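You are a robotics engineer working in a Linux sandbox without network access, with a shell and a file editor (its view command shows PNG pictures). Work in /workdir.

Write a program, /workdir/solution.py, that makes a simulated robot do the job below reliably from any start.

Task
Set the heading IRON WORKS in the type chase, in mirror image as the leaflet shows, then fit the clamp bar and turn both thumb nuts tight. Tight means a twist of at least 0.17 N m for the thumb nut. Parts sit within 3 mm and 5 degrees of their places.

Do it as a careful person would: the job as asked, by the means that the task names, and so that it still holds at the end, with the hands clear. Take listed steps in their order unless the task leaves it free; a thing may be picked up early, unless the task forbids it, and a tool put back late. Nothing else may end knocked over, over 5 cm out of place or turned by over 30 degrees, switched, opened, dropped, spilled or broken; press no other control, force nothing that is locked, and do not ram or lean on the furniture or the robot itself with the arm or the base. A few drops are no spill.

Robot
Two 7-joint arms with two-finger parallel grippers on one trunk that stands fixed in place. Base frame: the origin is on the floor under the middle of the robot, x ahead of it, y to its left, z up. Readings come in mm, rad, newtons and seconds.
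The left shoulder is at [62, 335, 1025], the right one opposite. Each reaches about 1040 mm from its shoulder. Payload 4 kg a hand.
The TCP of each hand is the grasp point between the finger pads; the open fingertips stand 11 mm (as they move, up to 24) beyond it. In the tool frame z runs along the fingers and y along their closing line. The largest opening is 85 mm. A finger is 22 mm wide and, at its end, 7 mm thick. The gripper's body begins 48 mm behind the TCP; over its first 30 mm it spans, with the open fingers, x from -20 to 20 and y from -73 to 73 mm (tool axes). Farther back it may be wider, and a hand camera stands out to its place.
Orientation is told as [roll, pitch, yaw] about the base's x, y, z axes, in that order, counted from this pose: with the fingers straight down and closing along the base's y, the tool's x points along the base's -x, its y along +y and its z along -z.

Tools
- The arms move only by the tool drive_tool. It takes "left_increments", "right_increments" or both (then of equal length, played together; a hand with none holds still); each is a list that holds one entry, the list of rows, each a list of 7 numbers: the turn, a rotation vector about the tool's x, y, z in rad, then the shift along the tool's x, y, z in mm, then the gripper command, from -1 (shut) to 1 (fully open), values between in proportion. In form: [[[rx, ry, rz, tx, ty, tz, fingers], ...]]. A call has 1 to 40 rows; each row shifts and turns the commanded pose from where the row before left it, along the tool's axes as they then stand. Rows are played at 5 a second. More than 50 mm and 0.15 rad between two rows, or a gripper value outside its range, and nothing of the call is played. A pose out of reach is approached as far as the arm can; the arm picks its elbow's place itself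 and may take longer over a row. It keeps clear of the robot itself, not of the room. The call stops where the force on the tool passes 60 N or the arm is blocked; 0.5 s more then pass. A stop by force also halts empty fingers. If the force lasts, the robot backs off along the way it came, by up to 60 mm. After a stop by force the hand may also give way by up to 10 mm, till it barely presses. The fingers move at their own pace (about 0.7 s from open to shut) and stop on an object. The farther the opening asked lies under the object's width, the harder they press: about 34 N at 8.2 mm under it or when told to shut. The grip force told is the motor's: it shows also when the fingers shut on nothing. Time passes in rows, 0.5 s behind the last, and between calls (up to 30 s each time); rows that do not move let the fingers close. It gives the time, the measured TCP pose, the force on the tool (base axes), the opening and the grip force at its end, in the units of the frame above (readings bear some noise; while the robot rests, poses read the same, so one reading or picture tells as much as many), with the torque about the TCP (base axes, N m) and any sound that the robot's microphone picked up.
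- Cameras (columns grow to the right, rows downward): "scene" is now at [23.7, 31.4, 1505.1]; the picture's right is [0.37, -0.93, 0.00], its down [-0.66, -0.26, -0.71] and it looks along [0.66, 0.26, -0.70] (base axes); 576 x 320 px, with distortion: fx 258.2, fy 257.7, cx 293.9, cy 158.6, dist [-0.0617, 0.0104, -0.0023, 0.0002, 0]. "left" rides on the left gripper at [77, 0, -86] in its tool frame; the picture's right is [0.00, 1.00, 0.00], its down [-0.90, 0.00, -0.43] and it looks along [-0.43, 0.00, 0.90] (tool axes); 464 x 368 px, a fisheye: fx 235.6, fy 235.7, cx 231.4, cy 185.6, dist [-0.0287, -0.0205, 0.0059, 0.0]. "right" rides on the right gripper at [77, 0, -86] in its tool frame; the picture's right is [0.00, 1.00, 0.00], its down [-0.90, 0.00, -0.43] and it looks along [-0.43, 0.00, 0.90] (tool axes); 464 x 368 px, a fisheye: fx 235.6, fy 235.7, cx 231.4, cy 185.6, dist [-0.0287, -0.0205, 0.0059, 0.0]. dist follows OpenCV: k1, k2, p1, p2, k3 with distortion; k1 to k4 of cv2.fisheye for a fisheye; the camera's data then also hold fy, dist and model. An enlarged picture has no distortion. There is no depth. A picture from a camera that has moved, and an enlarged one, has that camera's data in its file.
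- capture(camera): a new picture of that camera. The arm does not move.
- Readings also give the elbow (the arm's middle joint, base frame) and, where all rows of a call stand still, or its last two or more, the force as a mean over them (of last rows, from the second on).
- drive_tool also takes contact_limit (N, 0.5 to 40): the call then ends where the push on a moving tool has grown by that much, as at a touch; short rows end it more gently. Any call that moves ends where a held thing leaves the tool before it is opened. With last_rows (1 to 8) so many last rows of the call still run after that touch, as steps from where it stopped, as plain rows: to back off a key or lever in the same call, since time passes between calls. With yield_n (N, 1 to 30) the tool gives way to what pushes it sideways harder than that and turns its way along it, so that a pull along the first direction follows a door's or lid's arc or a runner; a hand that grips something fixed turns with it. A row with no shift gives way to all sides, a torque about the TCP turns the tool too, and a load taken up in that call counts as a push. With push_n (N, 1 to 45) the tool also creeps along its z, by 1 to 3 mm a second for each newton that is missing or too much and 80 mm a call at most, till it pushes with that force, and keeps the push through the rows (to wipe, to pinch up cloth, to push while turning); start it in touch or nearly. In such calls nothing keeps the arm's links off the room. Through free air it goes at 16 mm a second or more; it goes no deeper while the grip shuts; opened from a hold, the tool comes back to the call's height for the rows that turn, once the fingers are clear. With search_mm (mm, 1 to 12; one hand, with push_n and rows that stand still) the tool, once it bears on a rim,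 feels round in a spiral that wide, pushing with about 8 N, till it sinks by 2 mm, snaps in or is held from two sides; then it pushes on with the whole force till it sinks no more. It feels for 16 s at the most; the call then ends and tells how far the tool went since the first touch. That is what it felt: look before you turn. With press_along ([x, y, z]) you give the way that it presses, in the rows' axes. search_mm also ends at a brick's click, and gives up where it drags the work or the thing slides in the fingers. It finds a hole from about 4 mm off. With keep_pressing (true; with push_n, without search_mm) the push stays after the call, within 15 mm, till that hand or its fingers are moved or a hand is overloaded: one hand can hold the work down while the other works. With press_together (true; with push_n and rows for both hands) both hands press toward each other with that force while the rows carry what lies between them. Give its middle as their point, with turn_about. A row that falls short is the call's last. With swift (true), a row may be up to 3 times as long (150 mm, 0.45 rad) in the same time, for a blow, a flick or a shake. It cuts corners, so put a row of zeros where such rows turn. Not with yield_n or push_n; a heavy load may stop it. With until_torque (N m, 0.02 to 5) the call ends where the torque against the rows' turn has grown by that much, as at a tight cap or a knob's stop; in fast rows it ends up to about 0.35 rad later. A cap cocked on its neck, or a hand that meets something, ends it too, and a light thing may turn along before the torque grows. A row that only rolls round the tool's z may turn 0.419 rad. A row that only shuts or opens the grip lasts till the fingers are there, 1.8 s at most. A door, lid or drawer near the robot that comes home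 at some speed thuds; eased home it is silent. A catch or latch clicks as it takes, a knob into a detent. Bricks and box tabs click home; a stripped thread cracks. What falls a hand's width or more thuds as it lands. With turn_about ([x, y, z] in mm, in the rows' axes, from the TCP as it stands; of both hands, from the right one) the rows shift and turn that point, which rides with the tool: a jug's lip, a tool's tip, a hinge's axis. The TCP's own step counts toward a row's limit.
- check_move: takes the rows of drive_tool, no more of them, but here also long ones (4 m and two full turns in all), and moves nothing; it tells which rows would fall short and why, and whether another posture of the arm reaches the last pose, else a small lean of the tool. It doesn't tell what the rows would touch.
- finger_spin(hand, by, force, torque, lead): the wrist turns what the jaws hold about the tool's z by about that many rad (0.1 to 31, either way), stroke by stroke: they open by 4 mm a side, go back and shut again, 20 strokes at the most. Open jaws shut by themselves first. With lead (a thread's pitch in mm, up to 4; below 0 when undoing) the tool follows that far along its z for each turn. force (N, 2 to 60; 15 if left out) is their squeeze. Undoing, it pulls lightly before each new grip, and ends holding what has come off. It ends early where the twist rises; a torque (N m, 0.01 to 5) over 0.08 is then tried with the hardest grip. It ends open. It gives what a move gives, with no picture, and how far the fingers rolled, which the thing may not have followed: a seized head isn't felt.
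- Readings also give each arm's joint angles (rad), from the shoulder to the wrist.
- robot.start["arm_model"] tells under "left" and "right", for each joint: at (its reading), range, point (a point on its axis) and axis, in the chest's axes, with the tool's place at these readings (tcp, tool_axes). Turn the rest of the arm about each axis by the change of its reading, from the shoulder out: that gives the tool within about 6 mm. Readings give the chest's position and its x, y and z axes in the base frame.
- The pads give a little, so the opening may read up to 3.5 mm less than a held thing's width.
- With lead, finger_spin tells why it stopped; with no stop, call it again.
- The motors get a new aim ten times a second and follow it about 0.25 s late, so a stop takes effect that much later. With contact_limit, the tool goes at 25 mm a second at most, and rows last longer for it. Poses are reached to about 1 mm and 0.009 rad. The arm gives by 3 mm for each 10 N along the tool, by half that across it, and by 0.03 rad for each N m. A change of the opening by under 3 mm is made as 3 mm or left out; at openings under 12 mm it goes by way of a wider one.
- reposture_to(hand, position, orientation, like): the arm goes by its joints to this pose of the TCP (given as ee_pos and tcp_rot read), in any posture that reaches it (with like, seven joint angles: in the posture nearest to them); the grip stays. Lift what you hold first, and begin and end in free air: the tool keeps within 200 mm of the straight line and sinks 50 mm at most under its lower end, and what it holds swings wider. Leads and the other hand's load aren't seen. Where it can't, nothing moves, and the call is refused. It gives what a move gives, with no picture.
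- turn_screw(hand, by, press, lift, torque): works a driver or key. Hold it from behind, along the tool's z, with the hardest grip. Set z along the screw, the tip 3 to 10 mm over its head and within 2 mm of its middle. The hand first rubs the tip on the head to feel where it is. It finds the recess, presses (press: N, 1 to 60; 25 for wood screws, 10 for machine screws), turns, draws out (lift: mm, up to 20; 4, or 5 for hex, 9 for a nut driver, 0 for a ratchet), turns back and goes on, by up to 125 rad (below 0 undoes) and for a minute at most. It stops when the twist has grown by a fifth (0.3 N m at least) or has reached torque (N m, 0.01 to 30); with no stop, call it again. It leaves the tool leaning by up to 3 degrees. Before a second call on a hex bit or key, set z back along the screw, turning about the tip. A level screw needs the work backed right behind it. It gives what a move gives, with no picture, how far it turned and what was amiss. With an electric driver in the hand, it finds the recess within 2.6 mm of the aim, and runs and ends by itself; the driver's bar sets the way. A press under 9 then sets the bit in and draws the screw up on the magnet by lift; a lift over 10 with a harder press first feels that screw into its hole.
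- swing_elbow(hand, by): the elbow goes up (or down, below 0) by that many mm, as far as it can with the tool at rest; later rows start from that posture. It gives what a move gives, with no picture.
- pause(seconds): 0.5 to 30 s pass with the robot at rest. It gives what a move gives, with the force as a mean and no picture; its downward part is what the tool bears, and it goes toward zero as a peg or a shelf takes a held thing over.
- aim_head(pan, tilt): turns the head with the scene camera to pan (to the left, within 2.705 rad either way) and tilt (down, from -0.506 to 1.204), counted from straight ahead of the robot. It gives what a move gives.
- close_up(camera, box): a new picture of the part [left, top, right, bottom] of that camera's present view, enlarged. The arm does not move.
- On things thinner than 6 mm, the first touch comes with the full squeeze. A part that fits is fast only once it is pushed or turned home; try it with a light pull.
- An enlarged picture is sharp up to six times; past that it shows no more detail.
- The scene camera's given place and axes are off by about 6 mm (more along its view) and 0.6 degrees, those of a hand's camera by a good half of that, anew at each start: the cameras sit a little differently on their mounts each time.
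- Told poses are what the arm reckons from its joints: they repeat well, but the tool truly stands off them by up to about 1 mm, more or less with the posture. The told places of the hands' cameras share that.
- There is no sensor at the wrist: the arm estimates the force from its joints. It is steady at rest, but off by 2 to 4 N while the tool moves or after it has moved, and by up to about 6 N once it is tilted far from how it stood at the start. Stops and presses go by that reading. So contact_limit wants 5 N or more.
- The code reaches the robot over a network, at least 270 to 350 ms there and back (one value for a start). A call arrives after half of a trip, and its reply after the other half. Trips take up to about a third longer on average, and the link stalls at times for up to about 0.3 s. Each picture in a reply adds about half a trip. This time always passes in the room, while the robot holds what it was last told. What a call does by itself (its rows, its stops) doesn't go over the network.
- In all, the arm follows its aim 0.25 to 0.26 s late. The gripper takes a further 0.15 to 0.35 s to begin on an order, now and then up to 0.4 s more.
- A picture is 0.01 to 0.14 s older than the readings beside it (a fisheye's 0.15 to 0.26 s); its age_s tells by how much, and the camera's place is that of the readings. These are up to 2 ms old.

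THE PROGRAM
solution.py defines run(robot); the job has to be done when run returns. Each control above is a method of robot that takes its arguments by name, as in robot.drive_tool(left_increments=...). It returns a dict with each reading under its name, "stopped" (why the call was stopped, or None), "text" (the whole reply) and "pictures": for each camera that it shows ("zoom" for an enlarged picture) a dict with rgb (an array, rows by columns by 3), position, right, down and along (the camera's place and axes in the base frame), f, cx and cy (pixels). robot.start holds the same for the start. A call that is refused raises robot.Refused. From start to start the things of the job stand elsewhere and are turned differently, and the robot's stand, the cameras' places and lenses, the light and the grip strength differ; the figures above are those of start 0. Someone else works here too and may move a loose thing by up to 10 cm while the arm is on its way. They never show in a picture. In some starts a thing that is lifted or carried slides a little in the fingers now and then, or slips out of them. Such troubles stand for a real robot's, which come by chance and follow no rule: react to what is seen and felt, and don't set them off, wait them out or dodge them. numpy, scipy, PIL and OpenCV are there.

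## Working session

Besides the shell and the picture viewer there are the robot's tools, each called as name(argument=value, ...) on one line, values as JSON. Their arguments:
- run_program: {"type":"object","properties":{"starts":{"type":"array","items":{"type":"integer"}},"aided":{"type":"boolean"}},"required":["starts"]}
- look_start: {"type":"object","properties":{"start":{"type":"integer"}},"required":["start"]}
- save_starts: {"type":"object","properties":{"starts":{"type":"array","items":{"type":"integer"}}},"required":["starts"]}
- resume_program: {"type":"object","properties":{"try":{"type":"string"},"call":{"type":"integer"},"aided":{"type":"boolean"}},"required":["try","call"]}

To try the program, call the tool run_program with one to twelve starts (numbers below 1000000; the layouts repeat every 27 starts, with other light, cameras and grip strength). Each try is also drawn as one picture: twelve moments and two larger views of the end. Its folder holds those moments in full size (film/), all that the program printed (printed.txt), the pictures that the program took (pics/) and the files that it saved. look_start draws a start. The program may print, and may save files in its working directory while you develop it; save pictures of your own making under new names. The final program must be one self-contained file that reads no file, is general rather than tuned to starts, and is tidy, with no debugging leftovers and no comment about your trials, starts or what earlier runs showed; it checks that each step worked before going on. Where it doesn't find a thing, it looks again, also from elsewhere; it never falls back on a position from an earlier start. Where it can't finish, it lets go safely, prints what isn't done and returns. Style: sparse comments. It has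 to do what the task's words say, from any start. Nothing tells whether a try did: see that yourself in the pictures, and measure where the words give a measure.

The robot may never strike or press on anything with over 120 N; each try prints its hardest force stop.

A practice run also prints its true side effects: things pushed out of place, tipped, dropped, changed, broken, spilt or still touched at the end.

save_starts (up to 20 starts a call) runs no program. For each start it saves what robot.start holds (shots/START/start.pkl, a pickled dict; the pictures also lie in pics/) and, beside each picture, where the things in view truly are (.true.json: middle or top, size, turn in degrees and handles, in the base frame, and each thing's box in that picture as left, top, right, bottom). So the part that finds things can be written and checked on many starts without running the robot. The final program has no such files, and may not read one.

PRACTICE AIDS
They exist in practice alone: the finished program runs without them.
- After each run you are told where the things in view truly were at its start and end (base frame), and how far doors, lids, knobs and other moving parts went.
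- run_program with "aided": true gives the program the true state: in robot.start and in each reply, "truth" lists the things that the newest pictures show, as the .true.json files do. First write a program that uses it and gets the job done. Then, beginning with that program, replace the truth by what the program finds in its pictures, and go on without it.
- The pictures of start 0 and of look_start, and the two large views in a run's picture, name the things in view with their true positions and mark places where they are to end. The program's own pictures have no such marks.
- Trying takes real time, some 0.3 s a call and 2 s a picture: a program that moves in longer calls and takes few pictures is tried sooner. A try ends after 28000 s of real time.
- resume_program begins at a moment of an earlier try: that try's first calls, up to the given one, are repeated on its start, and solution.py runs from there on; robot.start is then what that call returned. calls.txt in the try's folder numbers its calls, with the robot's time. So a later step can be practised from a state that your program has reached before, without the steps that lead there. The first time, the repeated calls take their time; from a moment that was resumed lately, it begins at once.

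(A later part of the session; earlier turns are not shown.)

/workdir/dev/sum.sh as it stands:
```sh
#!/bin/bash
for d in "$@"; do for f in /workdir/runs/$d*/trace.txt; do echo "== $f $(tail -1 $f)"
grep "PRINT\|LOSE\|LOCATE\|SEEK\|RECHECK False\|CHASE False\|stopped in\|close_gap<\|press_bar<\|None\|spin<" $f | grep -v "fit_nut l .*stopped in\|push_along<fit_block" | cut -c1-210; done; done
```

run_program(starts=[121,122,123,124,126,127,128,129,130,131,132,134])

```text
start 121: the program ran to its end; ended at 1139 s after 318 calls; force stops 0; side effects: none; picture: runs/025_start121/film.png
truly, at the start (base frame, mm): type chase middle [743.0, 232.0, 755.0], turned 82.0 degrees; spacing block middle [574.0, 325.0, 749.0], turned -35.0 degrees; letter i block middle [605.0, 587.0, 752.0], turned -157.0 degrees; letter r block middle [602.0, 238.0, 752.0], turned -69.0 degrees; letter o block middle [594.0, -32.0, 752.0], turned 172.0 degrees; letter n block middle [682.0, 617.0, 752.0], turned 55.0 degrees; spacing block middle [601.0, 463.0, 749.0], turned 159.0 degrees; letter w block middle [614.0, 176.0, 752.0], turned -11.0 degrees; letter o block middle [732.0, 461.0, 752.0], turned -91.0 degrees; letter r block middle [542.0, 410.0, 752.0], turned 76.0 degrees; letter k block middle [800.0, -209.0, 752.0], turned -57.0 degrees; letter s block middle [824.0, 419.0, 752.0], turned -105.0 degrees; clamp bar middle [713.0, -2.0, 745.0], turned -177.0 degrees; thumb nut middle [611.0, 40.0, 746.0], turned -89.0 degrees; thumb nut middle [524.0, 109.0, 746.0], turned -115.0 degrees; letter e block middle [690.0, 560.0, 752.0], turned -90.0 degrees
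truly, at the end (base frame, mm): type chase middle [730.0, 240.0, 755.0], turned 81.0 degrees; spacing block middle [720.0, 319.0, 759.0], turned -99.0 degrees; letter i block middle [717.0, 303.0, 762.0], turned -99.0 degrees; letter r block middle [715.0, 285.0, 762.0], turned 81.0 degrees; letter o block middle [758.0, 273.0, 762.0], turned 81.0 degrees; letter n block middle [707.0, 235.0, 762.0], turned 81.0 degrees; spacing block middle [703.0, 212.0, 759.0], turned 81.0 degrees; letter w block middle [763.0, 304.0, 762.0], turned 81.0 degrees; letter o block middle [711.0, 262.0, 762.0], turned -99.0 degrees; letter r block middle [755.0, 249.0, 762.0], turned 81.0 degrees; letter k block middle [751.0, 227.0, 762.0], turned 81.0 degrees; letter s block middle [748.0, 205.0, 762.0], turned -99.0 degrees; clamp bar middle [720.0, 174.0, 755.0], turned 81.0 degrees; thumb nut middle [689.0, 171.0, 766.0], turned -94.0 degrees; thumb nut middle [749.0, 162.0, 766.0], turned -110.0 degrees; chalk pack middle [670.0, -515.0, 750.0], turned 0.0 degrees
clamp bar: the fingers did not close on it; trying again
All is set and tight.

start 122: the program ran to its end; ended at 1023 s after 340 calls; force stops 0; side effects: none; picture: runs/025_start122/film.png
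truly, at the start (base frame, mm): type chase middle [732.0, 186.0, 755.0], turned 98.0 degrees; spacing block middle [698.0, 394.0, 749.0], turned 129.0 degrees; letter i block middle [634.0, 640.0, 752.0], turned 172.0 degrees; letter r block middle [574.0, 315.0, 752.0], turned 52.0 degrees; letter o block middle [544.0, 98.0, 752.0], turned -97.0 degrees; letter n block middle [628.0, 336.0, 752.0], turned 92.0 degrees; spacing block middle [787.0, 448.0, 749.0], turned 24.0 degrees; letter w block middle [611.0, 251.0, 752.0], turned -47.0 degrees; letter o block middle [559.0, 494.0, 752.0], turned 157.0 degrees; letter r block middle [623.0, 459.0, 752.0], turned -142.0 degrees; letter k block middle [583.0, 180.0, 752.0], turned -44.0 degrees; letter s block middle [675.0, 612.0, 752.0], turned 156.0 degrees; clamp bar middle [749.0, -146.0, 745.0], turned 21.0 degrees; thumb nut middle [714.0, -38.0, 746.0], turned 135.0 degrees; thumb nut middle [587.0, 1.0, 746.0], turned 22.0 degrees; letter e block middle [690.0, 560.0, 752.0], turned -90.0 degrees
truly, at the end (base frame, mm): type chase middle [710.0, 198.0, 755.0], turned 97.0 degrees; spacing block middle [677.0, 271.0, 759.0], turned 97.0 degrees; letter i block middle [679.0, 255.0, 762.0], turned 97.0 degrees; letter r block middle [730.0, 214.0, 762.0], turned 97.0 degrees; letter o block middle [684.0, 213.0, 762.0], turned -83.0 degrees; letter n block middle [688.0, 187.0, 762.0], turned 97.0 degrees; spacing block middle [691.0, 163.0, 759.0], turned 97.0 degrees; letter w block middle [723.0, 268.0, 762.0], turned 97.0 degrees; letter o block middle [727.0, 238.0, 762.0], turned 97.0 degrees; letter r block middle [681.0, 237.0, 762.0], turned 97.0 degrees; letter k block middle [733.0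, 191.0, 762.0], turned 97.0 degrees; letter s block middle [736.0, 169.0, 762.0], turned 97.0 degrees; clamp bar middle [718.0, 132.0, 755.0], turned 97.0 degrees; thumb nut middle [749.0, 128.0, 766.0], turned 125.0 degrees; thumb nut middle [689.0, 121.0, 766.0], turned 21.0 degrees; chalk pack middle [670.0, -515.0, 750.0], turned 0.0 degrees
All is set and tight.

start 123: the program ran to its end; ended at 1163 s after 373 calls; force stops 0; side effects: none; picture: runs/025_start123/film.png
truly, at the start (base frame, mm): type chase middle [731.0, 247.0, 755.0], turned -85.0 degrees; spacing block middle [550.0, 393.0, 749.0], turned -161.0 degrees; letter i block middle [627.0, 505.0, 752.0], turned 154.0 degrees; letter r block middle [580.0, 530.0, 752.0], turned -176.0 degrees; letter o block middle [612.0, 90.0, 752.0], turned -56.0 degrees; letter n block middle [608.0, 428.0, 752.0], turned 157.0 degrees; spacing block middle [548.0, 318.0, 749.0], turned -88.0 degrees; letter w block middle [564.0, 149.0, 752.0], turned 132.0 degrees; letter o block middle [711.0, 692.0, 752.0], turned -80.0 degrees; letter r block middle [630.0, 151.0, 752.0], turned -53.0 degrees; letter k block middle [755.0, 35.0, 752.0], turned -80.0 degrees; letter s block middle [756.0, 464.0, 752.0], turned 153.0 degrees; clamp bar middle [593.0, -37.0, 745.0], turned 2.0 degrees; thumb nut middle [629.0, 279.0, 746.0], turned 24.0 degrees; thumb nut middle [738.0, 83.0, 746.0], turned -13.0 degrees; letter e block middle [690.0, 610.0, 752.0], turned -90.0 degrees
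truly, at the end (base frame, mm): type chase middle [720.0, 252.0, 755.0], turned -84.0 degrees; spacing block middle [750.0, 178.0, 759.0], turned 96.0 degrees; letter i block middle [748.0, 194.0, 762.0], turned 96.0 degrees; letter r block middle [699.0, 236.0, 762.0], turned -84.0 degrees; letter o block middle [744.0, 235.0, 762.0], turned 96.0 degrees; letter n block middle [741.0, 262.0, 762.0], turned -84.0 degrees; spacing block middle [739.0, 286.0, 759.0], turned -84.0 degrees; letter w block middle [704.0, 182.0, 762.0], turned -84.0 degrees; letter o block middle [701.0, 213.0, 762.0], turned 96.0 degrees; letter r block middle [746.0, 211.0, 762.0], turned -84.0 degrees; letter k block middle [696.0, 259.0, 762.0], turned -84.0 degrees; letter s block middle [694.0, 281.0, 762.0], turned 96.0 degrees; clamp bar middle [714.0, 318.0, 755.0], turned -85.0 degrees; thumb nut middle [742.0, 328.0, 766.0], turned 93.0 degrees; thumb nut middle [683.0, 323.0, 766.0], turned -16.0 degrees; chalk pack middle [670.0, -465.0, 750.0], turned 0.0 degrees
spacer in line 1: it slipped out of the fingers; trying again
O in line 2: it slipped out of the fingers; trying again
thumb nut 1: it slipped out of the fingers; trying again
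All is set and tight.

start 124: the program ran to its end; ended at 1043 s after 286 calls; force stops 0; side effects: none; picture: runs/025_start124/film.png
truly, at the start (base frame, mm): type chase middle [691.0, 238.0, 755.0], turned -97.0 degrees; spacing block middle [551.0, -27.0, 749.0], turned 157.0 degrees; letter i block middle [627.0, 546.0, 752.0], turned -137.0 degrees; letter r block middle [813.0, 311.0, 752.0], turned 97.0 degrees; letter o block middle [556.0, 127.0, 752.0], turned -84.0 degrees; letter n block middle [604.0, 466.0, 752.0], turned 151.0 degrees; spacing block middle [733.0, 484.0, 749.0], turned -158.0 degrees; letter w block middle [572.0, 226.0, 752.0], turned 107.0 degrees; letter o block middle [669.0, 394.0, 752.0], turned -22.0 degrees; letter r block middle [760.0, 397.0, 752.0], turned -32.0 degrees; letter k block middle [583.0, 295.0, 752.0], turned 28.0 degrees; letter s block middle [536.0, 475.0, 752.0], turned -15.0 degrees; clamp bar middle [580.0, -152.0, 745.0], turned 167.0 degrees; thumb nut middle [633.0, 89.0, 746.0], turned -20.0 degrees; thumb nut middle [694.0, -33.0, 746.0], turned -128.0 degrees; letter e block middle [690.0, 560.0, 752.0], turned -90.0 degrees
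truly, at the end (base frame, mm): type chase middle [691.0, 239.0, 755.0], turned -97.0 degrees; spacing block middle [717.0, 268.0, 759.0], turned -97.0 degrees; letter i block middle [706.0, 176.0, 762.0], turned -97.0 degrees; letter r block middle [667.0, 229.0, 762.0], turned -97.0 degrees; letter o block middle [664.0, 205.0, 762.0], turned 83.0 degrees; letter n block middle [714.0, 245.0, 762.0], turned -97.0 degrees; spacing block middle [704.0, 160.0, 759.0], turned 83.0 degrees; letter w block middle [660.0, 174.0, 762.0], turned -97.0 degrees; letter o block middle [711.0, 218.0, 762.0], turned 83.0 degrees; letter r block middle [708.0, 194.0, 762.0], turned -97.0 degrees; letter k block middle [670.0, 252.0, 762.0], turned -97.0 degrees; letter s block middle [672.0, 273.0, 762.0], turned -97.0 degrees; clamp bar middle [699.0, 305.0, 755.0], turned -98.0 degrees; thumb nut middle [730.0, 309.0, 766.0], turned -174.0 degrees; thumb nut middle [670.0, 316.0, 766.0], turned -124.0 degrees; chalk pack middle [670.0, -515.0, 750.0], turned 0.0 degrees
All is set and tight.

start 126: the program ran to its end; ended at 1003 s after 345 calls; force stops 0; side effects: none; picture: runs/025_start126/film.png
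truly, at the start (base frame, mm): type chase middle [720.0, 246.0, 755.0], turned -90.0 degrees; spacing block middle [543.0, 452.0, 749.0], turned -163.0 degrees; letter i block middle [633.0, 282.0, 752.0], turned 90.0 degrees; letter r block middle [707.0, 406.0, 752.0], turned -36.0 degrees; letter o block middle [678.0, -79.0, 752.0], turned 144.0 degrees; letter n block middle [654.0, 504.0, 752.0], turned 26.0 degrees; spacing block middle [625.0, 378.0, 749.0], turned -141.0 degrees; letter w block middle [607.0, 187.0, 752.0], turned -164.0 degrees; letter o block middle [719.0, 648.0, 752.0], turned 45.0 degrees; letter r block middle [571.0, 540.0, 752.0], turned -157.0 degrees; letter k block middle [554.0, -189.0, 752.0], turned -4.0 degrees; letter s block middle [582.0, 259.0, 752.0], turned 63.0 degrees; clamp bar middle [646.0, 11.0, 745.0], turned -142.0 degrees; thumb nut middle [866.0, 275.0, 746.0], turned 162.0 degrees; thumb nut middle [760.0, -163.0, 746.0], turned 85.0 degrees; letter e block middle [690.0, 560.0, 752.0], turned -90.0 degrees
truly, at the end (base frame, mm): type chase middle [720.0, 246.0, 755.0], turned -90.0 degrees; spacing block middle [742.0, 278.0, 759.0], turned 90.0 degrees; letter i block middle [743.0, 186.0, 762.0], turned 90.0 degrees; letter r block middle [697.0, 233.0, 762.0], turned -90.0 degrees; letter o block middle [697.0, 209.0, 762.0], turned -90.0 degrees; letter n block middle [743.0, 255.0, 762.0], turned -90.0 degrees; spacing block middle [743.0, 170.0, 759.0], turned 90.0 degrees; letter w block middle [697.0, 178.0, 762.0], turned -90.0 degrees; letter o block middle [743.0, 228.0, 762.0], turned -90.0 degrees; letter r block middle [742.0, 204.0, 762.0], turned -90.0 degrees; letter k block middle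 [697.0, 256.0, 762.0], turned -90.0 degrees; letter s block middle [697.0, 278.0, 762.0], turned 90.0 degrees; clamp bar middle [720.0, 312.0, 755.0], turned -90.0 degrees; thumb nut middle [866.0, 275.0, 746.0], turned 162.0 degrees; thumb nut middle [750.0, 320.0, 766.0], turned 97.0 degrees; chalk pack middle [670.0, -515.0, 750.0], turned 0.0 degrees
thumb nut 2: there is no way to move it; trying again
thumb nut 2: there is no way to move it; trying again
thumb nut 2: there is no way to move it; trying again
thumb nut 2: there is no way to move it; trying again
thumb nut 2: there is no way to move it; trying again
thumb nut 2: there is no way to move it; trying again
thumb nut 2: there is no way to move it; trying again
thumb nut 2: there is no way to move it; trying again
thumb nut 2: there is no way to move it; trying again
thumb nut 2: there is no way to move it; trying again
Not done: thumb nut 2

start 127: the program ran to its end; ended at 1241 s after 305 calls; force stops 0; side effects: none; picture: runs/025_start127/film.png
truly, at the start (base frame, mm): type chase middle [643.0, 242.0, 755.0], turned -154.0 degrees; spacing block middle [661.0, 63.0, 749.0], turned -75.0 degrees; letter i block middle [716.0, 408.0, 752.0], turned -33.0 degrees; letter r block middle [637.0, 383.0, 752.0], turned -90.0 degrees; letter o block middle [571.0, 115.0, 752.0], turned 77.0 degrees; letter n block middle [635.0, 541.0, 752.0], turned 98.0 degrees; spacing block middle [738.0, 506.0, 749.0], turned -38.0 degrees; letter w block middle [648.0, -47.0, 752.0], turned -13.0 degrees; letter o block middle [718.0, 456.0, 752.0], turned -74.0 degrees; letter r block middle [668.0, 660.0, 752.0], turned 138.0 degrees; letter k block middle [721.0, 98.0, 752.0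], turned 18.0 degrees; letter s block middle [562.0, 412.0, 752.0], turned 84.0 degrees; clamp bar middle [771.0, 1.0, 745.0], turned 117.0 degrees; thumb nut middle [772.0, -110.0, 746.0], turned -71.0 degrees; thumb nut middle [661.0, 3.0, 746.0], turned 18.0 degrees; letter e block middle [690.0, 610.0, 752.0], turned -90.0 degrees
truly, at the end (base frame, mm): type chase middle [643.0, 242.0, 755.0], turned -154.0 degrees; spacing block middle [682.0, 237.0, 759.0], turned 26.0 degrees; letter i block middle [599.0, 195.0, 762.0], turned 26.0 degrees; letter r block middle [621.0, 257.0, 762.0], turned -153.0 degrees; letter o block middle [600.0, 246.0, 762.0], turned -154.0 degrees; letter n block middle [661.0, 226.0, 762.0], turned -154.0 degrees; spacing block middle [585.0, 188.0, 759.0], turned 26.0 degrees; letter w block middle [572.0, 233.0, 762.0], turned -154.0 degrees; letter o block middle [637.0, 214.0, 762.0], turned 26.0 degrees; letter r block middle [615.0, 203.0, 762.0], turned -154.0 degrees; letter k block middle [642.0, 267.0, 762.0], turned -153.0 degrees; letter s block middle [662.0, 277.0, 762.0], turned 27.0 degrees; clamp bar middle [703.0, 272.0, 755.0], turned -154.0 degrees; thumb nut middle [697.0, 302.0, 766.0], turned -64.0 degrees; thumb nut middle [723.0, 248.0, 766.0], turned 24.0 degrees; chalk pack middle [670.0, -465.0, 750.0], turned 0.0 degrees
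All is set and tight.

start 128: the program ran to its end; ended at 550 s after 283 calls; force stops 0; side effects: none; picture: runs/025_start128/film.png
truly, at the start (base frame, mm): type chase middle [736.0, 180.0, 755.0], turned 99.0 degrees; spacing block middle [760.0, -56.0, 749.0], turned -22.0 degrees; letter i block middle [552.0, 454.0, 752.0], turned -138.0 degrees; letter r block middle [576.0, 257.0, 752.0], turned 133.0 degrees; letter o block middle [546.0, 340.0, 752.0], turned 148.0 degrees; letter n block middle [666.0, 609.0, 752.0], turned -179.0 degrees; spacing block middle [799.0, 476.0, 749.0], turned -66.0 degrees; letter w block middle [774.0, 27.0, 752.0], turned 36.0 degrees; letter o block middle [656.0, 491.0, 752.0], turned -98.0 degrees; letter r block middle [740.0, 390.0, 752.0], turned 1.0 degrees; letter k block middle [628.0, 226.0, 752.0], turned -26.0 degrees; letter s block middle [689.0, 397.0, 752.0], turned 165.0 degrees; clamp bar middle [672.0, -123.0, 745.0], turned 148.0 degrees; thumb nut middle [583.0, -59.0, 746.0], turned -148.0 degrees; thumb nut middle [680.0, 24.0, 746.0], turned 166.0 degrees; letter e block middle [690.0, 560.0, 752.0], turned -90.0 degrees
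truly, at the end (base frame, mm): type chase middle [693.0, 185.0, 755.0], turned 99.0 degrees; spacing block middle [659.0, 257.0, 759.0], turned -81.0 degrees; letter i block middle [662.0, 241.0, 762.0], turned -81.0 degrees; letter r block middle [713.0, 201.0, 762.0], turned 99.0 degrees; letter o block middle [710.0, 225.0, 762.0], turned 99.0 degrees; letter n block middle [672.0, 173.0, 762.0], turned -81.0 degrees; spacing block middle [676.0, 150.0, 759.0], turned -81.0 degrees; letter w block middle [705.0, 256.0, 762.0], turned 99.0 degrees; letter o block middle [668.0, 200.0, 762.0], turned -81.0 degrees; letter r block middle [664.0, 224.0, 762.0], turned 99.0 degrees; letter k block middle [717.0, 178.0, 762.0], turned 99.0 degrees; letter s block middle [720.0, 157.0, 762.0], turned 99.0 degrees; clamp bar middle [672.0, -123.0, 745.0], turned 148.0 degrees; thumb nut middle [583.0, -59.0, 746.0], turned -148.0 degrees; thumb nut middle [680.0, 24.0, 746.0], turned 166.0 degrees; chalk pack middle [670.0, -515.0, 750.0], turned 0.0 degrees
clamp bar: there is no way to move it; trying again
clamp bar: there is no way to move it; trying again
clamp bar: there is no way to move it; trying again
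clamp bar: there is no way to move it; trying again
clamp bar: there is no way to move it; trying again
clamp bar: there is no way to move it; trying again
clamp bar: there is no way to move it; trying again
clamp bar: there is no way to move it; trying again
clamp bar: there is no way to move it; trying again
clamp bar: there is no way to move it; trying again
Not done: clamp bar, thumb nut 1, thumb nut 2

start 129: the program ran to its end; ended at 1723 s after 451 calls; force stops 0; side effects: none; picture: runs/025_start129/film.png
truly, at the start (base frame, mm): type chase middle [707.0, 264.0, 755.0], turned -81.0 degrees; spacing block middle [533.0, 324.0, 749.0], turned 57.0 degrees; letter i block middle [603.0, 330.0, 752.0], turned -28.0 degrees; letter r block middle [570.0, 233.0, 752.0], turned 66.0 degrees; letter o block middle [543.0, 86.0, 752.0], turned -167.0 degrees; letter n block middle [815.0, 193.0, 752.0], turned 156.0 degrees; spacing block middle [730.0, 412.0, 749.0], turned 152.0 degrees; letter w block middle [655.0, -128.0, 752.0], turned 139.0 degrees; letter o block middle [767.0, 492.0, 752.0], turned -85.0 degrees; letter r block middle [574.0, 499.0, 752.0], turned -180.0 degrees; letter k block middle [564.0, -56.0, 752.0], turned 35.0 degrees; letter s block middle [573.0, 429.0, 752.0], turned -5.0 degrees; clamp bar middle [717.0, 57.0, 745.0], turned 118.0 degrees; thumb nut middle [611.0, 78.0, 746.0], turned 127.0 degrees; thumb nut middle [791.0, 129.0, 746.0], turned 91.0 degrees; letter e block middle [690.0, 560.0, 752.0], turned -90.0 degrees
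truly, at the end (base frame, mm): type chase middle [707.0, 264.0, 755.0], turned -80.0 degrees; spacing block middle [724.0, 299.0, 759.0], turned 100.0 degrees; letter i block middle [739.0, 208.0, 762.0], turned -80.0 degrees; letter r block middle [736.0, 226.0, 762.0], turned -80.0 degrees; letter o block middle [733.0, 249.0, 762.0], turned 100.0 degrees; letter n block middle [728.0, 276.0, 762.0], turned -80.0 degrees; spacing block middle [742.0, 193.0, 759.0], turned -80.0 degrees; letter w block middle [696.0, 193.0, 762.0], turned -80.0 degrees; letter o block middle [691.0, 224.0, 762.0], turned 100.0 degrees; letter r block middle [687.0, 247.0, 762.0], turned -80.0 degrees; letter k block middle [683.0, 270.0, 762.0], turned -80.0 degrees; letter s block middle [680.0, 292.0, 762.0], turned -80.0 degrees; clamp bar middle [695.0, 330.0, 755.0], turned -80.0 degrees; thumb nut middle [724.0, 342.0, 766.0], turned 137.0 degrees; thumb nut middle [665.0, 332.0, 766.0], turned 93.0 degrees; chalk pack middle [670.0, -515.0, 750.0], turned 0.0 degrees
spacer in line 1: the chase was not found; trying again
spacer in line 1: the chase was not found; trying again
spacer in line 1: the chase was not found; trying again
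spacer in line 1: the chase was not found; trying again
spacer in line 1: the chase was not found; trying again
spacer in line 1: the chase was not found; trying again
spacer in line 1: the chase was not found; trying again
All is set and tight.

start 130: the program ran to its end; ended at 1537 s after 354 calls; force stops 0; side effects: none; picture: runs/025_start130/film.png
truly, at the start (base frame, mm): type chase middle [707.0, 180.0, 755.0], turned -88.0 degrees; spacing block middle [541.0, -91.0, 749.0], turned -80.0 degrees; letter i block middle [615.0, 153.0, 752.0], turned -6.0 degrees; letter r block middle [627.0, 537.0, 752.0], turned 97.0 degrees; letter o block middle [599.0, 97.0, 752.0], turned -117.0 degrees; letter n block middle [772.0, 437.0, 752.0], turned -54.0 degrees; spacing block middle [625.0, 468.0, 749.0], turned -43.0 degrees; letter w block middle [823.0, 7.0, 752.0], turned 71.0 degrees; letter o block middle [814.0, 324.0, 752.0], turned -55.0 degrees; letter r block middle [543.0, 356.0, 752.0], turned 82.0 degrees; letter k block middle [801.0, 128.0, 752.0], turned -84.0 degrees; letter s block middle [611.0, 383.0, 752.0], turned 17.0 degrees; clamp bar middle [656.0, -57.0, 745.0], turned 173.0 degrees; thumb nut middle [712.0, 344.0, 746.0], turned -35.0 degrees; thumb nut middle [550.0, 220.0, 746.0], turned 27.0 degrees; letter e block middle [690.0, 560.0, 752.0], turned -90.0 degrees
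truly, at the end (base frame, mm): type chase middle [704.0, 182.0, 755.0], turned -88.0 degrees; spacing block middle [726.0, 215.0, 759.0], turned -89.0 degrees; letter i block middle [728.0, 123.0, 762.0], turned -88.0 degrees; letter r block middle [728.0, 140.0, 762.0], turned -88.0 degrees; letter o block middle [727.0, 164.0, 762.0], turned -88.0 degrees; letter n block middle [726.0, 191.0, 762.0], turned 92.0 degrees; spacing block middle [729.0, 106.0, 759.0], turned 92.0 degrees; letter w block middle [684.0, 113.0, 762.0], turned -88.0 degrees; letter o block middle [683.0, 144.0, 762.0], turned 92.0 degrees; letter r block middle [682.0, 168.0, 762.0], turned -88.0 degrees; letter k block middle [681.0, 191.0, 762.0], turned -88.0 degrees; letter s block middle [680.0, 214.0, 762.0], turned 92.0 degrees; clamp bar middle [702.0, 249.0, 755.0], turned -88.0 degrees; thumb nut middle [732.0, 257.0, 766.0], turned -64.0 degrees; thumb nut middle [672.0, 255.0, 766.0], turned 14.0 degrees; chalk pack middle [670.0, -515.0, 750.0], turned 0.0 degrees
spacer in line 1: it slipped out of the fingers; trying again
All is set and tight.

start 131: the program ran to its end; ended at 969 s after 318 calls; force stops 0; side effects: none; picture: runs/025_start131/film.png
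truly, at the start (base frame, mm): type chase middle [744.0, 238.0, 755.0], turned -102.0 degrees; spacing block middle [708.0, 11.0, 749.0], turned -154.0 degrees; letter i block middle [599.0, 622.0, 752.0], turned 41.0 degrees; letter r block middle [593.0, 491.0, 752.0], turned -130.0 degrees; letter o block middle [542.0, 60.0, 752.0], turned 180.0 degrees; letter n block middle [763.0, 389.0, 752.0], turned -164.0 degrees; spacing block middle [639.0, 537.0, 749.0], turned -81.0 degrees; letter w block middle [614.0, 149.0, 752.0], turned -91.0 degrees; letter o block middle [672.0, 396.0, 752.0], turned 172.0 degrees; letter r block middle [620.0, 354.0, 752.0], turned 173.0 degrees; letter k block middle [603.0, 82.0, 752.0], turned 22.0 degrees; letter s block middle [686.0, 497.0, 752.0], turned -88.0 degrees; clamp bar middle [749.0, -133.0, 745.0], turned -18.0 degrees; thumb nut middle [616.0, 224.0, 746.0], turned 142.0 degrees; thumb nut middle [746.0, 73.0, 746.0], turned -108.0 degrees; letter e block middle [690.0, 560.0, 752.0], turned -90.0 degrees
truly, at the end (base frame, mm): type chase middle [724.0, 245.0, 755.0], turned -101.0 degrees; spacing block middle [753.0, 273.0, 759.0], turned -101.0 degrees; letter i block middle [734.0, 182.0, 762.0], turned 79.0 degrees; letter r block middle [738.0, 199.0, 762.0], turned -101.0 degrees; letter o block middle [694.0, 214.0, 762.0], turned 78.0 degrees; letter n block middle [748.0, 249.0, 762.0], turned 78.0 degrees; spacing block middle [731.0, 166.0, 759.0], turned 79.0 degrees; letter w block middle [689.0, 183.0, 762.0], turned -102.0 degrees; letter o block middle [743.0, 223.0, 762.0], turned -101.0 degrees; letter r block middle [699.0, 237.0, 762.0], turned -102.0 degrees; letter k block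 middle [704.0, 260.0, 762.0], turned -102.0 degrees; letter s block middle [708.0, 281.0, 762.0], turned -102.0 degrees; clamp bar middle [737.0, 310.0, 755.0], turned -101.0 degrees; thumb nut middle [768.0, 312.0, 766.0], turned 136.0 degrees; thumb nut middle [709.0, 324.0, 766.0], turned -107.0 degrees; chalk pack middle [670.0, -515.0, 750.0], turned 0.0 degrees
All is set and tight.

start 132: the program ran to its end; ended at 1185 s after 314 calls; force stops 0; side effects: none; picture: runs/025_start132/film.png
truly, at the start (base frame, mm): type chase middle [702.0, 200.0, 755.0], turned 91.0 degrees; spacing block middle [579.0, -14.0, 749.0], turned 10.0 degrees; letter i block middle [585.0, 300.0, 752.0], turned 113.0 degrees; letter r block middle [771.0, 345.0, 752.0], turned -127.0 degrees; letter o block middle [637.0, 44.0, 752.0], turned 15.0 degrees; letter n block middle [678.0, 419.0, 752.0], turned -166.0 degrees; spacing block middle [829.0, 387.0, 749.0], turned -2.0 degrees; letter w block middle [556.0, -78.0, 752.0], turned 77.0 degrees; letter o block middle [636.0, 480.0, 752.0], turned 26.0 degrees; letter r block middle [611.0, 248.0, 752.0], turned 81.0 degrees; letter k block middle [816.0, 18.0, 752.0], turned -51.0 degrees; letter s block middle [550.0, 473.0, 752.0], turned -145.0 degrees; clamp bar middle [706.0, -201.0, 745.0], turned -85.0 degrees; thumb nut middle [587.0, 50.0, 746.0], turned -29.0 degrees; thumb nut middle [673.0, -99.0, 746.0], turned 10.0 degrees; letter e block middle [690.0, 560.0, 752.0], turned -90.0 degrees
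truly, at the end (base frame, mm): type chase middle [702.0, 200.0, 755.0], turned 91.0 degrees; spacing block middle [678.0, 275.0, 759.0], turned 91.0 degrees; letter i block middle [678.0, 259.0, 762.0], turned 91.0 degrees; letter r block middle [679.0, 242.0, 762.0], turned 91.0 degrees; letter o block middle [724.0, 237.0, 762.0], turned 91.0 degrees; letter n block middle [679.0, 191.0, 762.0], turned -89.0 degrees; spacing block middle [680.0, 167.0, 759.0], turned -89.0 degrees; letter w block middle [723.0, 268.0, 762.0], turned 91.0 degrees; letter o block middle [679.0, 218.0, 762.0], turned 91.0 degrees; letter r block middle [724.0, 213.0, 762.0], turned 91.0 degrees; letter k block middle [724.0, 190.0, 762.0], turned 91.0 degrees; letter s block middle [725.0, 168.0, 762.0], turned -89.0 degrees; clamp bar middle [703.0, 133.0, 755.0], turned 91.0 degrees; thumb nut middle [673.0, 125.0, 766.0], turned -40.0 degrees; thumb nut middle [733.0, 126.0, 766.0], turned 3.0 degrees; chalk pack middle [670.0, -515.0, 750.0], turned 0.0 degrees
All is set and tight.

start 134: the program ran to its end; ended at 1127 s after 348 calls; force stops 0; side effects: none; picture: runs/025_start134/film.png
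truly, at the start (base frame, mm): type chase middle [775.0, 284.0, 755.0], turned -91.0 degrees; spacing block middle [775.0, 92.0, 749.0], turned -90.0 degrees; letter i block middle [797.0, 443.0, 752.0], turned 121.0 degrees; letter r block middle [735.0, 436.0, 752.0], turned 38.0 degrees; letter o block middle [563.0, 205.0, 752.0], turned -174.0 degrees; letter n block middle [589.0, 316.0, 752.0], turned 6.0 degrees; spacing block middle [654.0, 273.0, 749.0], turned -130.0 degrees; letter w block middle [652.0, 127.0, 752.0], turned 95.0 degrees; letter o block middle [625.0, 395.0, 752.0], turned 161.0 degrees; letter r block middle [662.0, 467.0, 752.0], turned 106.0 degrees; letter k block middle [555.0, 372.0, 752.0], turned -115.0 degrees; letter s block middle [596.0, 457.0, 752.0], turned -61.0 degrees; clamp bar middle [602.0, -119.0, 745.0], turned -108.0 degrees; thumb nut middle [626.0, 212.0, 746.0], turned 13.0 degrees; thumb nut middle [801.0, 145.0, 746.0], turned -11.0 degrees; letter e block middle [690.0, 560.0, 752.0], turned -90.0 degrees
truly, at the end (base frame, mm): type chase middle [757.0, 287.0, 755.0], turned -91.0 degrees; spacing block middle [780.0, 319.0, 759.0], turned -91.0 degrees; letter i block middle [778.0, 227.0, 762.0], turned -91.0 degrees; letter r block middle [778.0, 244.0, 762.0], turned -92.0 degrees; letter o block middle [779.0, 268.0, 762.0], turned 89.0 degrees; letter n block middle [780.0, 295.0, 762.0], turned 89.0 degrees; spacing block middle [777.0, 211.0, 759.0], turned 89.0 degrees; letter w block middle [733.0, 220.0, 762.0], turned -91.0 degrees; letter o block middle [733.0, 251.0, 762.0], turned -91.0 degrees; letter r block middle [734.0, 275.0, 762.0], turned -91.0 degrees; letter k block middle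 [735.0, 298.0, 762.0], turned -91.0 degrees; letter s block middle [735.0, 320.0, 762.0], turned -91.0 degrees; clamp bar middle [759.0, 354.0, 755.0], turned -91.0 degrees; thumb nut middle [789.0, 361.0, 766.0], turned 12.0 degrees; thumb nut middle [729.0, 362.0, 766.0], turned -7.0 degrees; chalk pack middle [670.0, -515.0, 750.0], turned 0.0 degrees
I in line 1: it has slid in the fingers; trying again
All is set and tight.
```

```bash
cd /workdir; bash dev/sum.sh 025 | grep -v "spin<\|close_gap" | cut -c1-250
```

```text
== /workdir/runs/025_start121/trace.txt real 1571 cpu 74
LOSE ('bar', 711.0, -4.8, 745.1, 'up', -0.0, 0.0, 1.0, 'yaw', -177, 'q', 0.71)
PRINT clamp bar: the fingers did not close on it; trying again
SEEK [('bar', 639.9, -59.6, 745.1, 'up', -0.0, 0.0, 1.0, 'yaw', -178, 'q', 0.68)]
PRINT All is set and tight.
== /workdir/runs/025_start122/trace.txt real 1399 cpu 76
27 put_down<shift<draw_chase_near l t 87.3 [556.2, 240.4, 770.4] F [-0.6, 2.0, 1.1] op 35.9 q7 1.8 stopped in row 3 (left hand): the force on the tool changed by as much
138 put_down<shift<take l t 277.3 [741.3, 430.4, 769.4] F [0.0, 1.1, 1.8] op 30.0 q7 -0.2 stopped in row 3 (left hand): the force on the tool changed by as much
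PRINT All is set and tight.
== /workdir/runs/025_start123/trace.txt real 1573 cpu 91
126 carry l t 254.4 [674.0, 335.5, 820.1] F [-0.7, 2.6, 0.6] op 20.0 q7 1.2 stopped in row 9 (left hand): the held thing left the tool; the comman
LOSE ('spacer', 674.7, 332.6, 791.7, 'up', -0.0, -0.0, 1.0, 'yaw', -84, 'q', 0.9)
PRINT spacer in line 1: it slipped out of the fingers; trying again
SEEK [('spacer', 632.5, 367.0, 747.3, 'up', 0.0, 0.0, 1.0, 'yaw', 105, 'q', 0.82)]
183 carry l t 358.6 [708.0, 502.8, 821.3] F [0.2, 1.4, 1.1] op 20.0 q7 1.1 stopped in row 5 (left hand): the held thing left the tool; the comman
LOSE ('O', 708.3, 503.4, 792.7, 'up', 0.01, -0.0, 1.0, 'yaw', 122, 'q', 0.7)
PRINT O in line 2: it slipped out of the fingers; trying again
SEEK [('O', 717.0, 524.5, 747.8, 'up', 0.0, 0.0, 1.0, 'yaw', 133, 'q', 0.74)]
291 carry l t 551.6 [743.7, 328.9, 812.0] F [-0.6, 0.2, 0.9] op 13.6 q7 0.0 stopped in row 9 (left hand): the held thing left the tool; the comman
LOSE ('nut', 742.7, 327.9, 788.6, 'up', -0.0, -0.0, 1.0, 'yaw', -84, 'q', 0.8)
PRINT thumb nut 1: it slipped out of the fingers; trying again
LOCATE nut ('nut', 739.7, 321.7, 770.0, 'up', 0.69, 0.01, 0.73, 'yaw', 60, 'q', 0.68)
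SEEK [('nut', 740.4, 82.2, 743.8, 'up', 0.0, 0.0, 1.0, 'yaw', -79, 'q', 0.77), ('nut', 739.7, 321.7, 770.0, 'up', 0.69, 0.01, 0.73, 'yaw', 60, 'q', 0.68)]
PRINT All is set and tight.
== /workdir/runs/025_start124/trace.txt real 1470 cpu 71
PRINT All is set and tight.
== /workdir/runs/025_start126/trace.txt real 1359 cpu 133
LOSE ('nut', 866.6, 275.6, 746.9, 'up', 0.0, 0.0, 1.0, 'yaw', 0, 'q', 0.73)
PRINT thumb nut 2: there is no way to move it; trying again
SEEK [('nut', 867.7, 275.9, 746.9, 'up', 0.0, 0.0, 1.0, 'yaw', 0, 'q', 0.88)]
LOSE ('nut', 867.7, 275.9, 746.9, 'up', 0.0, 0.0, 1.0, 'yaw', 0, 'q', 0.88)
PRINT thumb nut 2: there is no way to move it; trying again
SEEK [('nut', 867.8, 275.2, 746.9, 'up', 0.0, 0.0, 1.0, 'yaw', 0, 'q', 0.81)]
LOSE ('nut', 867.8, 275.2, 746.9, 'up', 0.0, 0.0, 1.0, 'yaw', 0, 'q', 0.81)
PRINT thumb nut 2: there is no way to move it; trying again
SEEK [('nut', 867.7, 276.0, 746.9, 'up', 0.0, 0.0, 1.0, 'yaw', 0, 'q', 0.88)]
LOSE ('nut', 867.7, 276.0, 746.9, 'up', 0.0, 0.0, 1.0, 'yaw', 0, 'q', 0.88)
PRINT thumb nut 2: there is no way to move it; trying again
SEEK [('nut', 867.8, 276.1, 746.9, 'up', 0.0, 0.0, 1.0, 'yaw', 0, 'q', 0.84)]
LOSE ('nut', 867.8, 276.1, 746.9, 'up', 0.0, 0.0, 1.0, 'yaw', 0, 'q', 0.84)
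PRINT thumb nut 2: there is no way to move it; trying again
SEEK [('nut', 867.8, 275.9, 746.9, 'up', 0.0, 0.0, 1.0, 'yaw', 0, 'q', 0.87)]
LOSE ('nut', 867.8, 275.9, 746.9, 'up', 0.0, 0.0, 1.0, 'yaw', 0, 'q', 0.87)
PRINT thumb nut 2: there is no way to move it; trying again
SEEK [('nut', 867.9, 275.6, 746.9, 'up', 0.0, 0.0, 1.0, 'yaw', 0, 'q', 0.85)]
LOSE ('nut', 867.9, 275.6, 746.9, 'up', 0.0, 0.0, 1.0, 'yaw', 0, 'q', 0.85)
PRINT thumb nut 2: there is no way to move it; trying again
SEEK [('nut', 867.9, 275.6, 746.9, 'up', 0.0, 0.0, 1.0, 'yaw', 0, 'q', 0.81)]
LOSE ('nut', 867.9, 275.6, 746.9, 'up', 0.0, 0.0, 1.0, 'yaw', 0, 'q', 0.81)
PRINT thumb nut 2: there is no way to move it; trying again
SEEK [('nut', 867.7, 275.6, 746.9, 'up', 0.0, 0.0, 1.0, 'yaw', 0, 'q', 0.8)]
LOSE ('nut', 867.7, 275.6, 746.9, 'up', 0.0, 0.0, 1.0, 'yaw', 0, 'q', 0.8)
PRINT thumb nut 2: there is no way to move it; trying again
SEEK [('nut', 867.9, 275.5, 746.9, 'up', 0.0, 0.0, 1.0, 'yaw', 0, 'q', 0.85)]
LOSE ('nut', 867.9, 275.5, 746.9, 'up', 0.0, 0.0, 1.0, 'yaw', 0, 'q', 0.85)
PRINT thumb nut 2: there is no way to move it; trying again
PRINT Not done: thumb nut 2
== /workdir/runs/025_start127/trace.txt real 1717 cpu 73
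PRINT All is set and tight.
== /workdir/runs/025_start128/trace.txt real 836 cpu 110
27 put_down<shift<draw_chase_near l t 85.4 [575.3, 174.6, 771.3] F [-2.1, -0.6, -1.1] op 24.0 q7 1.5 stopped in row 3 (left hand): the force on the tool changed by as much
LOSE ('bar', 675.5, -125.5, 744.7, 'up', 0.0, 0.0, 1.0, 'yaw', 149, 'q', 0.69)
PRINT clamp bar: there is no way to move it; trying again
SEEK [('bar', 673.1, -123.7, 744.7, 'up', 0.0, 0.0, 1.0, 'yaw', 148, 'q', 0.69)]
LOSE ('bar', 673.1, -123.7, 744.7, 'up', 0.0, 0.0, 1.0, 'yaw', 148, 'q', 0.69)
PRINT clamp bar: there is no way to move it; trying again
SEEK [('bar', 671.8, -126.0, 744.7, 'up', 0.0, 0.0, 1.0, 'yaw', 148, 'q', 0.69)]
LOSE ('bar', 671.8, -126.0, 744.7, 'up', 0.0, 0.0, 1.0, 'yaw', 148, 'q', 0.69)
PRINT clamp bar: there is no way to move it; trying again
SEEK [('bar', 675.7, -125.4, 744.7, 'up', 0.0, 0.0, 1.0, 'yaw', 148, 'q', 0.7)]
LOSE ('bar', 675.7, -125.4, 744.7, 'up', 0.0, 0.0, 1.0, 'yaw', 148, 'q', 0.7)
PRINT clamp bar: there is no way to move it; trying again
SEEK [('bar', 674.8, -121.4, 744.7, 'up', 0.0, 0.0, 1.0, 'yaw', 148, 'q', 0.69)]
LOSE ('bar', 674.8, -121.4, 744.7, 'up', 0.0, 0.0, 1.0, 'yaw', 148, 'q', 0.69)
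PRINT clamp bar: there is no way to move it; trying again
SEEK [('bar', 675.0, -121.9, 744.7, 'up', 0.0, 0.0, 1.0, 'yaw', 149, 'q', 0.71)]
LOSE ('bar', 675.0, -121.9, 744.7, 'up', 0.0, 0.0, 1.0, 'yaw', 149, 'q', 0.71)
PRINT clamp bar: there is no way to move it; trying again
SEEK [('bar', 671.9, -126.0, 744.7, 'up', 0.0, 0.0, 1.0, 'yaw', 149, 'q', 0.69)]
LOSE ('bar', 671.9, -126.0, 744.7, 'up', 0.0, 0.0, 1.0, 'yaw', 149, 'q', 0.69)
PRINT clamp bar: there is no way to move it; trying again
SEEK [('bar', 673.0, -123.9, 744.7, 'up', 0.0, 0.0, 1.0, 'yaw', 148, 'q', 0.7)]
LOSE ('bar', 673.0, -123.9, 744.7, 'up', 0.0, 0.0, 1.0, 'yaw', 148, 'q', 0.7)
PRINT clamp bar: there is no way to move it; trying again
SEEK [('bar', 675.6, -125.2, 744.7, 'up', 0.0, 0.0, 1.0, 'yaw', 148, 'q', 0.7)]
LOSE ('bar', 675.6, -125.2, 744.7, 'up', 0.0, 0.0, 1.0, 'yaw', 148, 'q', 0.7)
PRINT clamp bar: there is no way to move it; trying again
SEEK [('bar', 674.4, -121.9, 744.7, 'up', 0.0, 0.0, 1.0, 'yaw', 148, 'q', 0.7)]
LOSE ('bar', 674.4, -121.9, 744.7, 'up', 0.0, 0.0, 1.0, 'yaw', 148, 'q', 0.7)
PRINT clamp bar: there is no way to move it; trying again
PRINT Not done: clamp bar, thumb nut 1, thumb nut 2
== /workdir/runs/025_start129/trace.txt real 2316 cpu 327
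PRINT spacer in line 1: the chase was not found; trying again
PRINT spacer in line 1: the chase was not found; trying again
PRINT spacer in line 1: the chase was not found; trying again
PRINT spacer in line 1: the chase was not found; trying again
PRINT spacer in line 1: the chase was not found; trying again
PRINT spacer in line 1: the chase was not found; trying again
PRINT spacer in line 1: the chase was not found; trying again
SEEK [('I', 605.4, 329.0, 750.3, 'up', 0.0, 0.0, 1.0, 'yaw', 152, 'q', 0.68)]
PRINT All is set and tight.
== /workdir/runs/025_start130/trace.txt real 2108 cpu 77
36 carry l t 106.6 [668.2, 315.8, 820.9] F [0.5, 1.1, -0.8] op 20.0 q7 -0.7 stopped in row 15 (left hand): the held thing left the tool; the comma
LOSE ('spacer', 669.5, 315.4, 794.9, 'up', -0.0, 0.0, 1.0, 'yaw', 41, 'q', 0.83)
PRINT spacer in line 1: it slipped out of the fingers; trying again
SEEK [('spacer', 661.6, 334.7, 749.5, 'up', 0.0, 0.0, 1.0, 'yaw', 64, 'q', 0.91), ('spacer', 541.9, -93.2, 749.5, 'up', 0.0, 0.0, 1.0, 'yaw', 100, 'q', 0.9)]
PRINT All is set and tight.
== /workdir/runs/025_start131/trace.txt real 1302 cpu 75
PRINT All is set and tight.
== /workdir/runs/025_start132/trace.txt real 1639 cpu 73
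PRINT All is set and tight.
== /workdir/runs/025_start134/trace.txt real 1493 cpu 75
49 put_down<shift<take l t 129.9 [639.3, 268.2, 770.6] F [1.6, -0.7, 1.4] op 19.6 q7 0.4 stopped in row 3 (left hand): the force on the tool changed by as much
PRINT I in line 1: it has slid in the fingers; trying again
PRINT All is set and tight.
```

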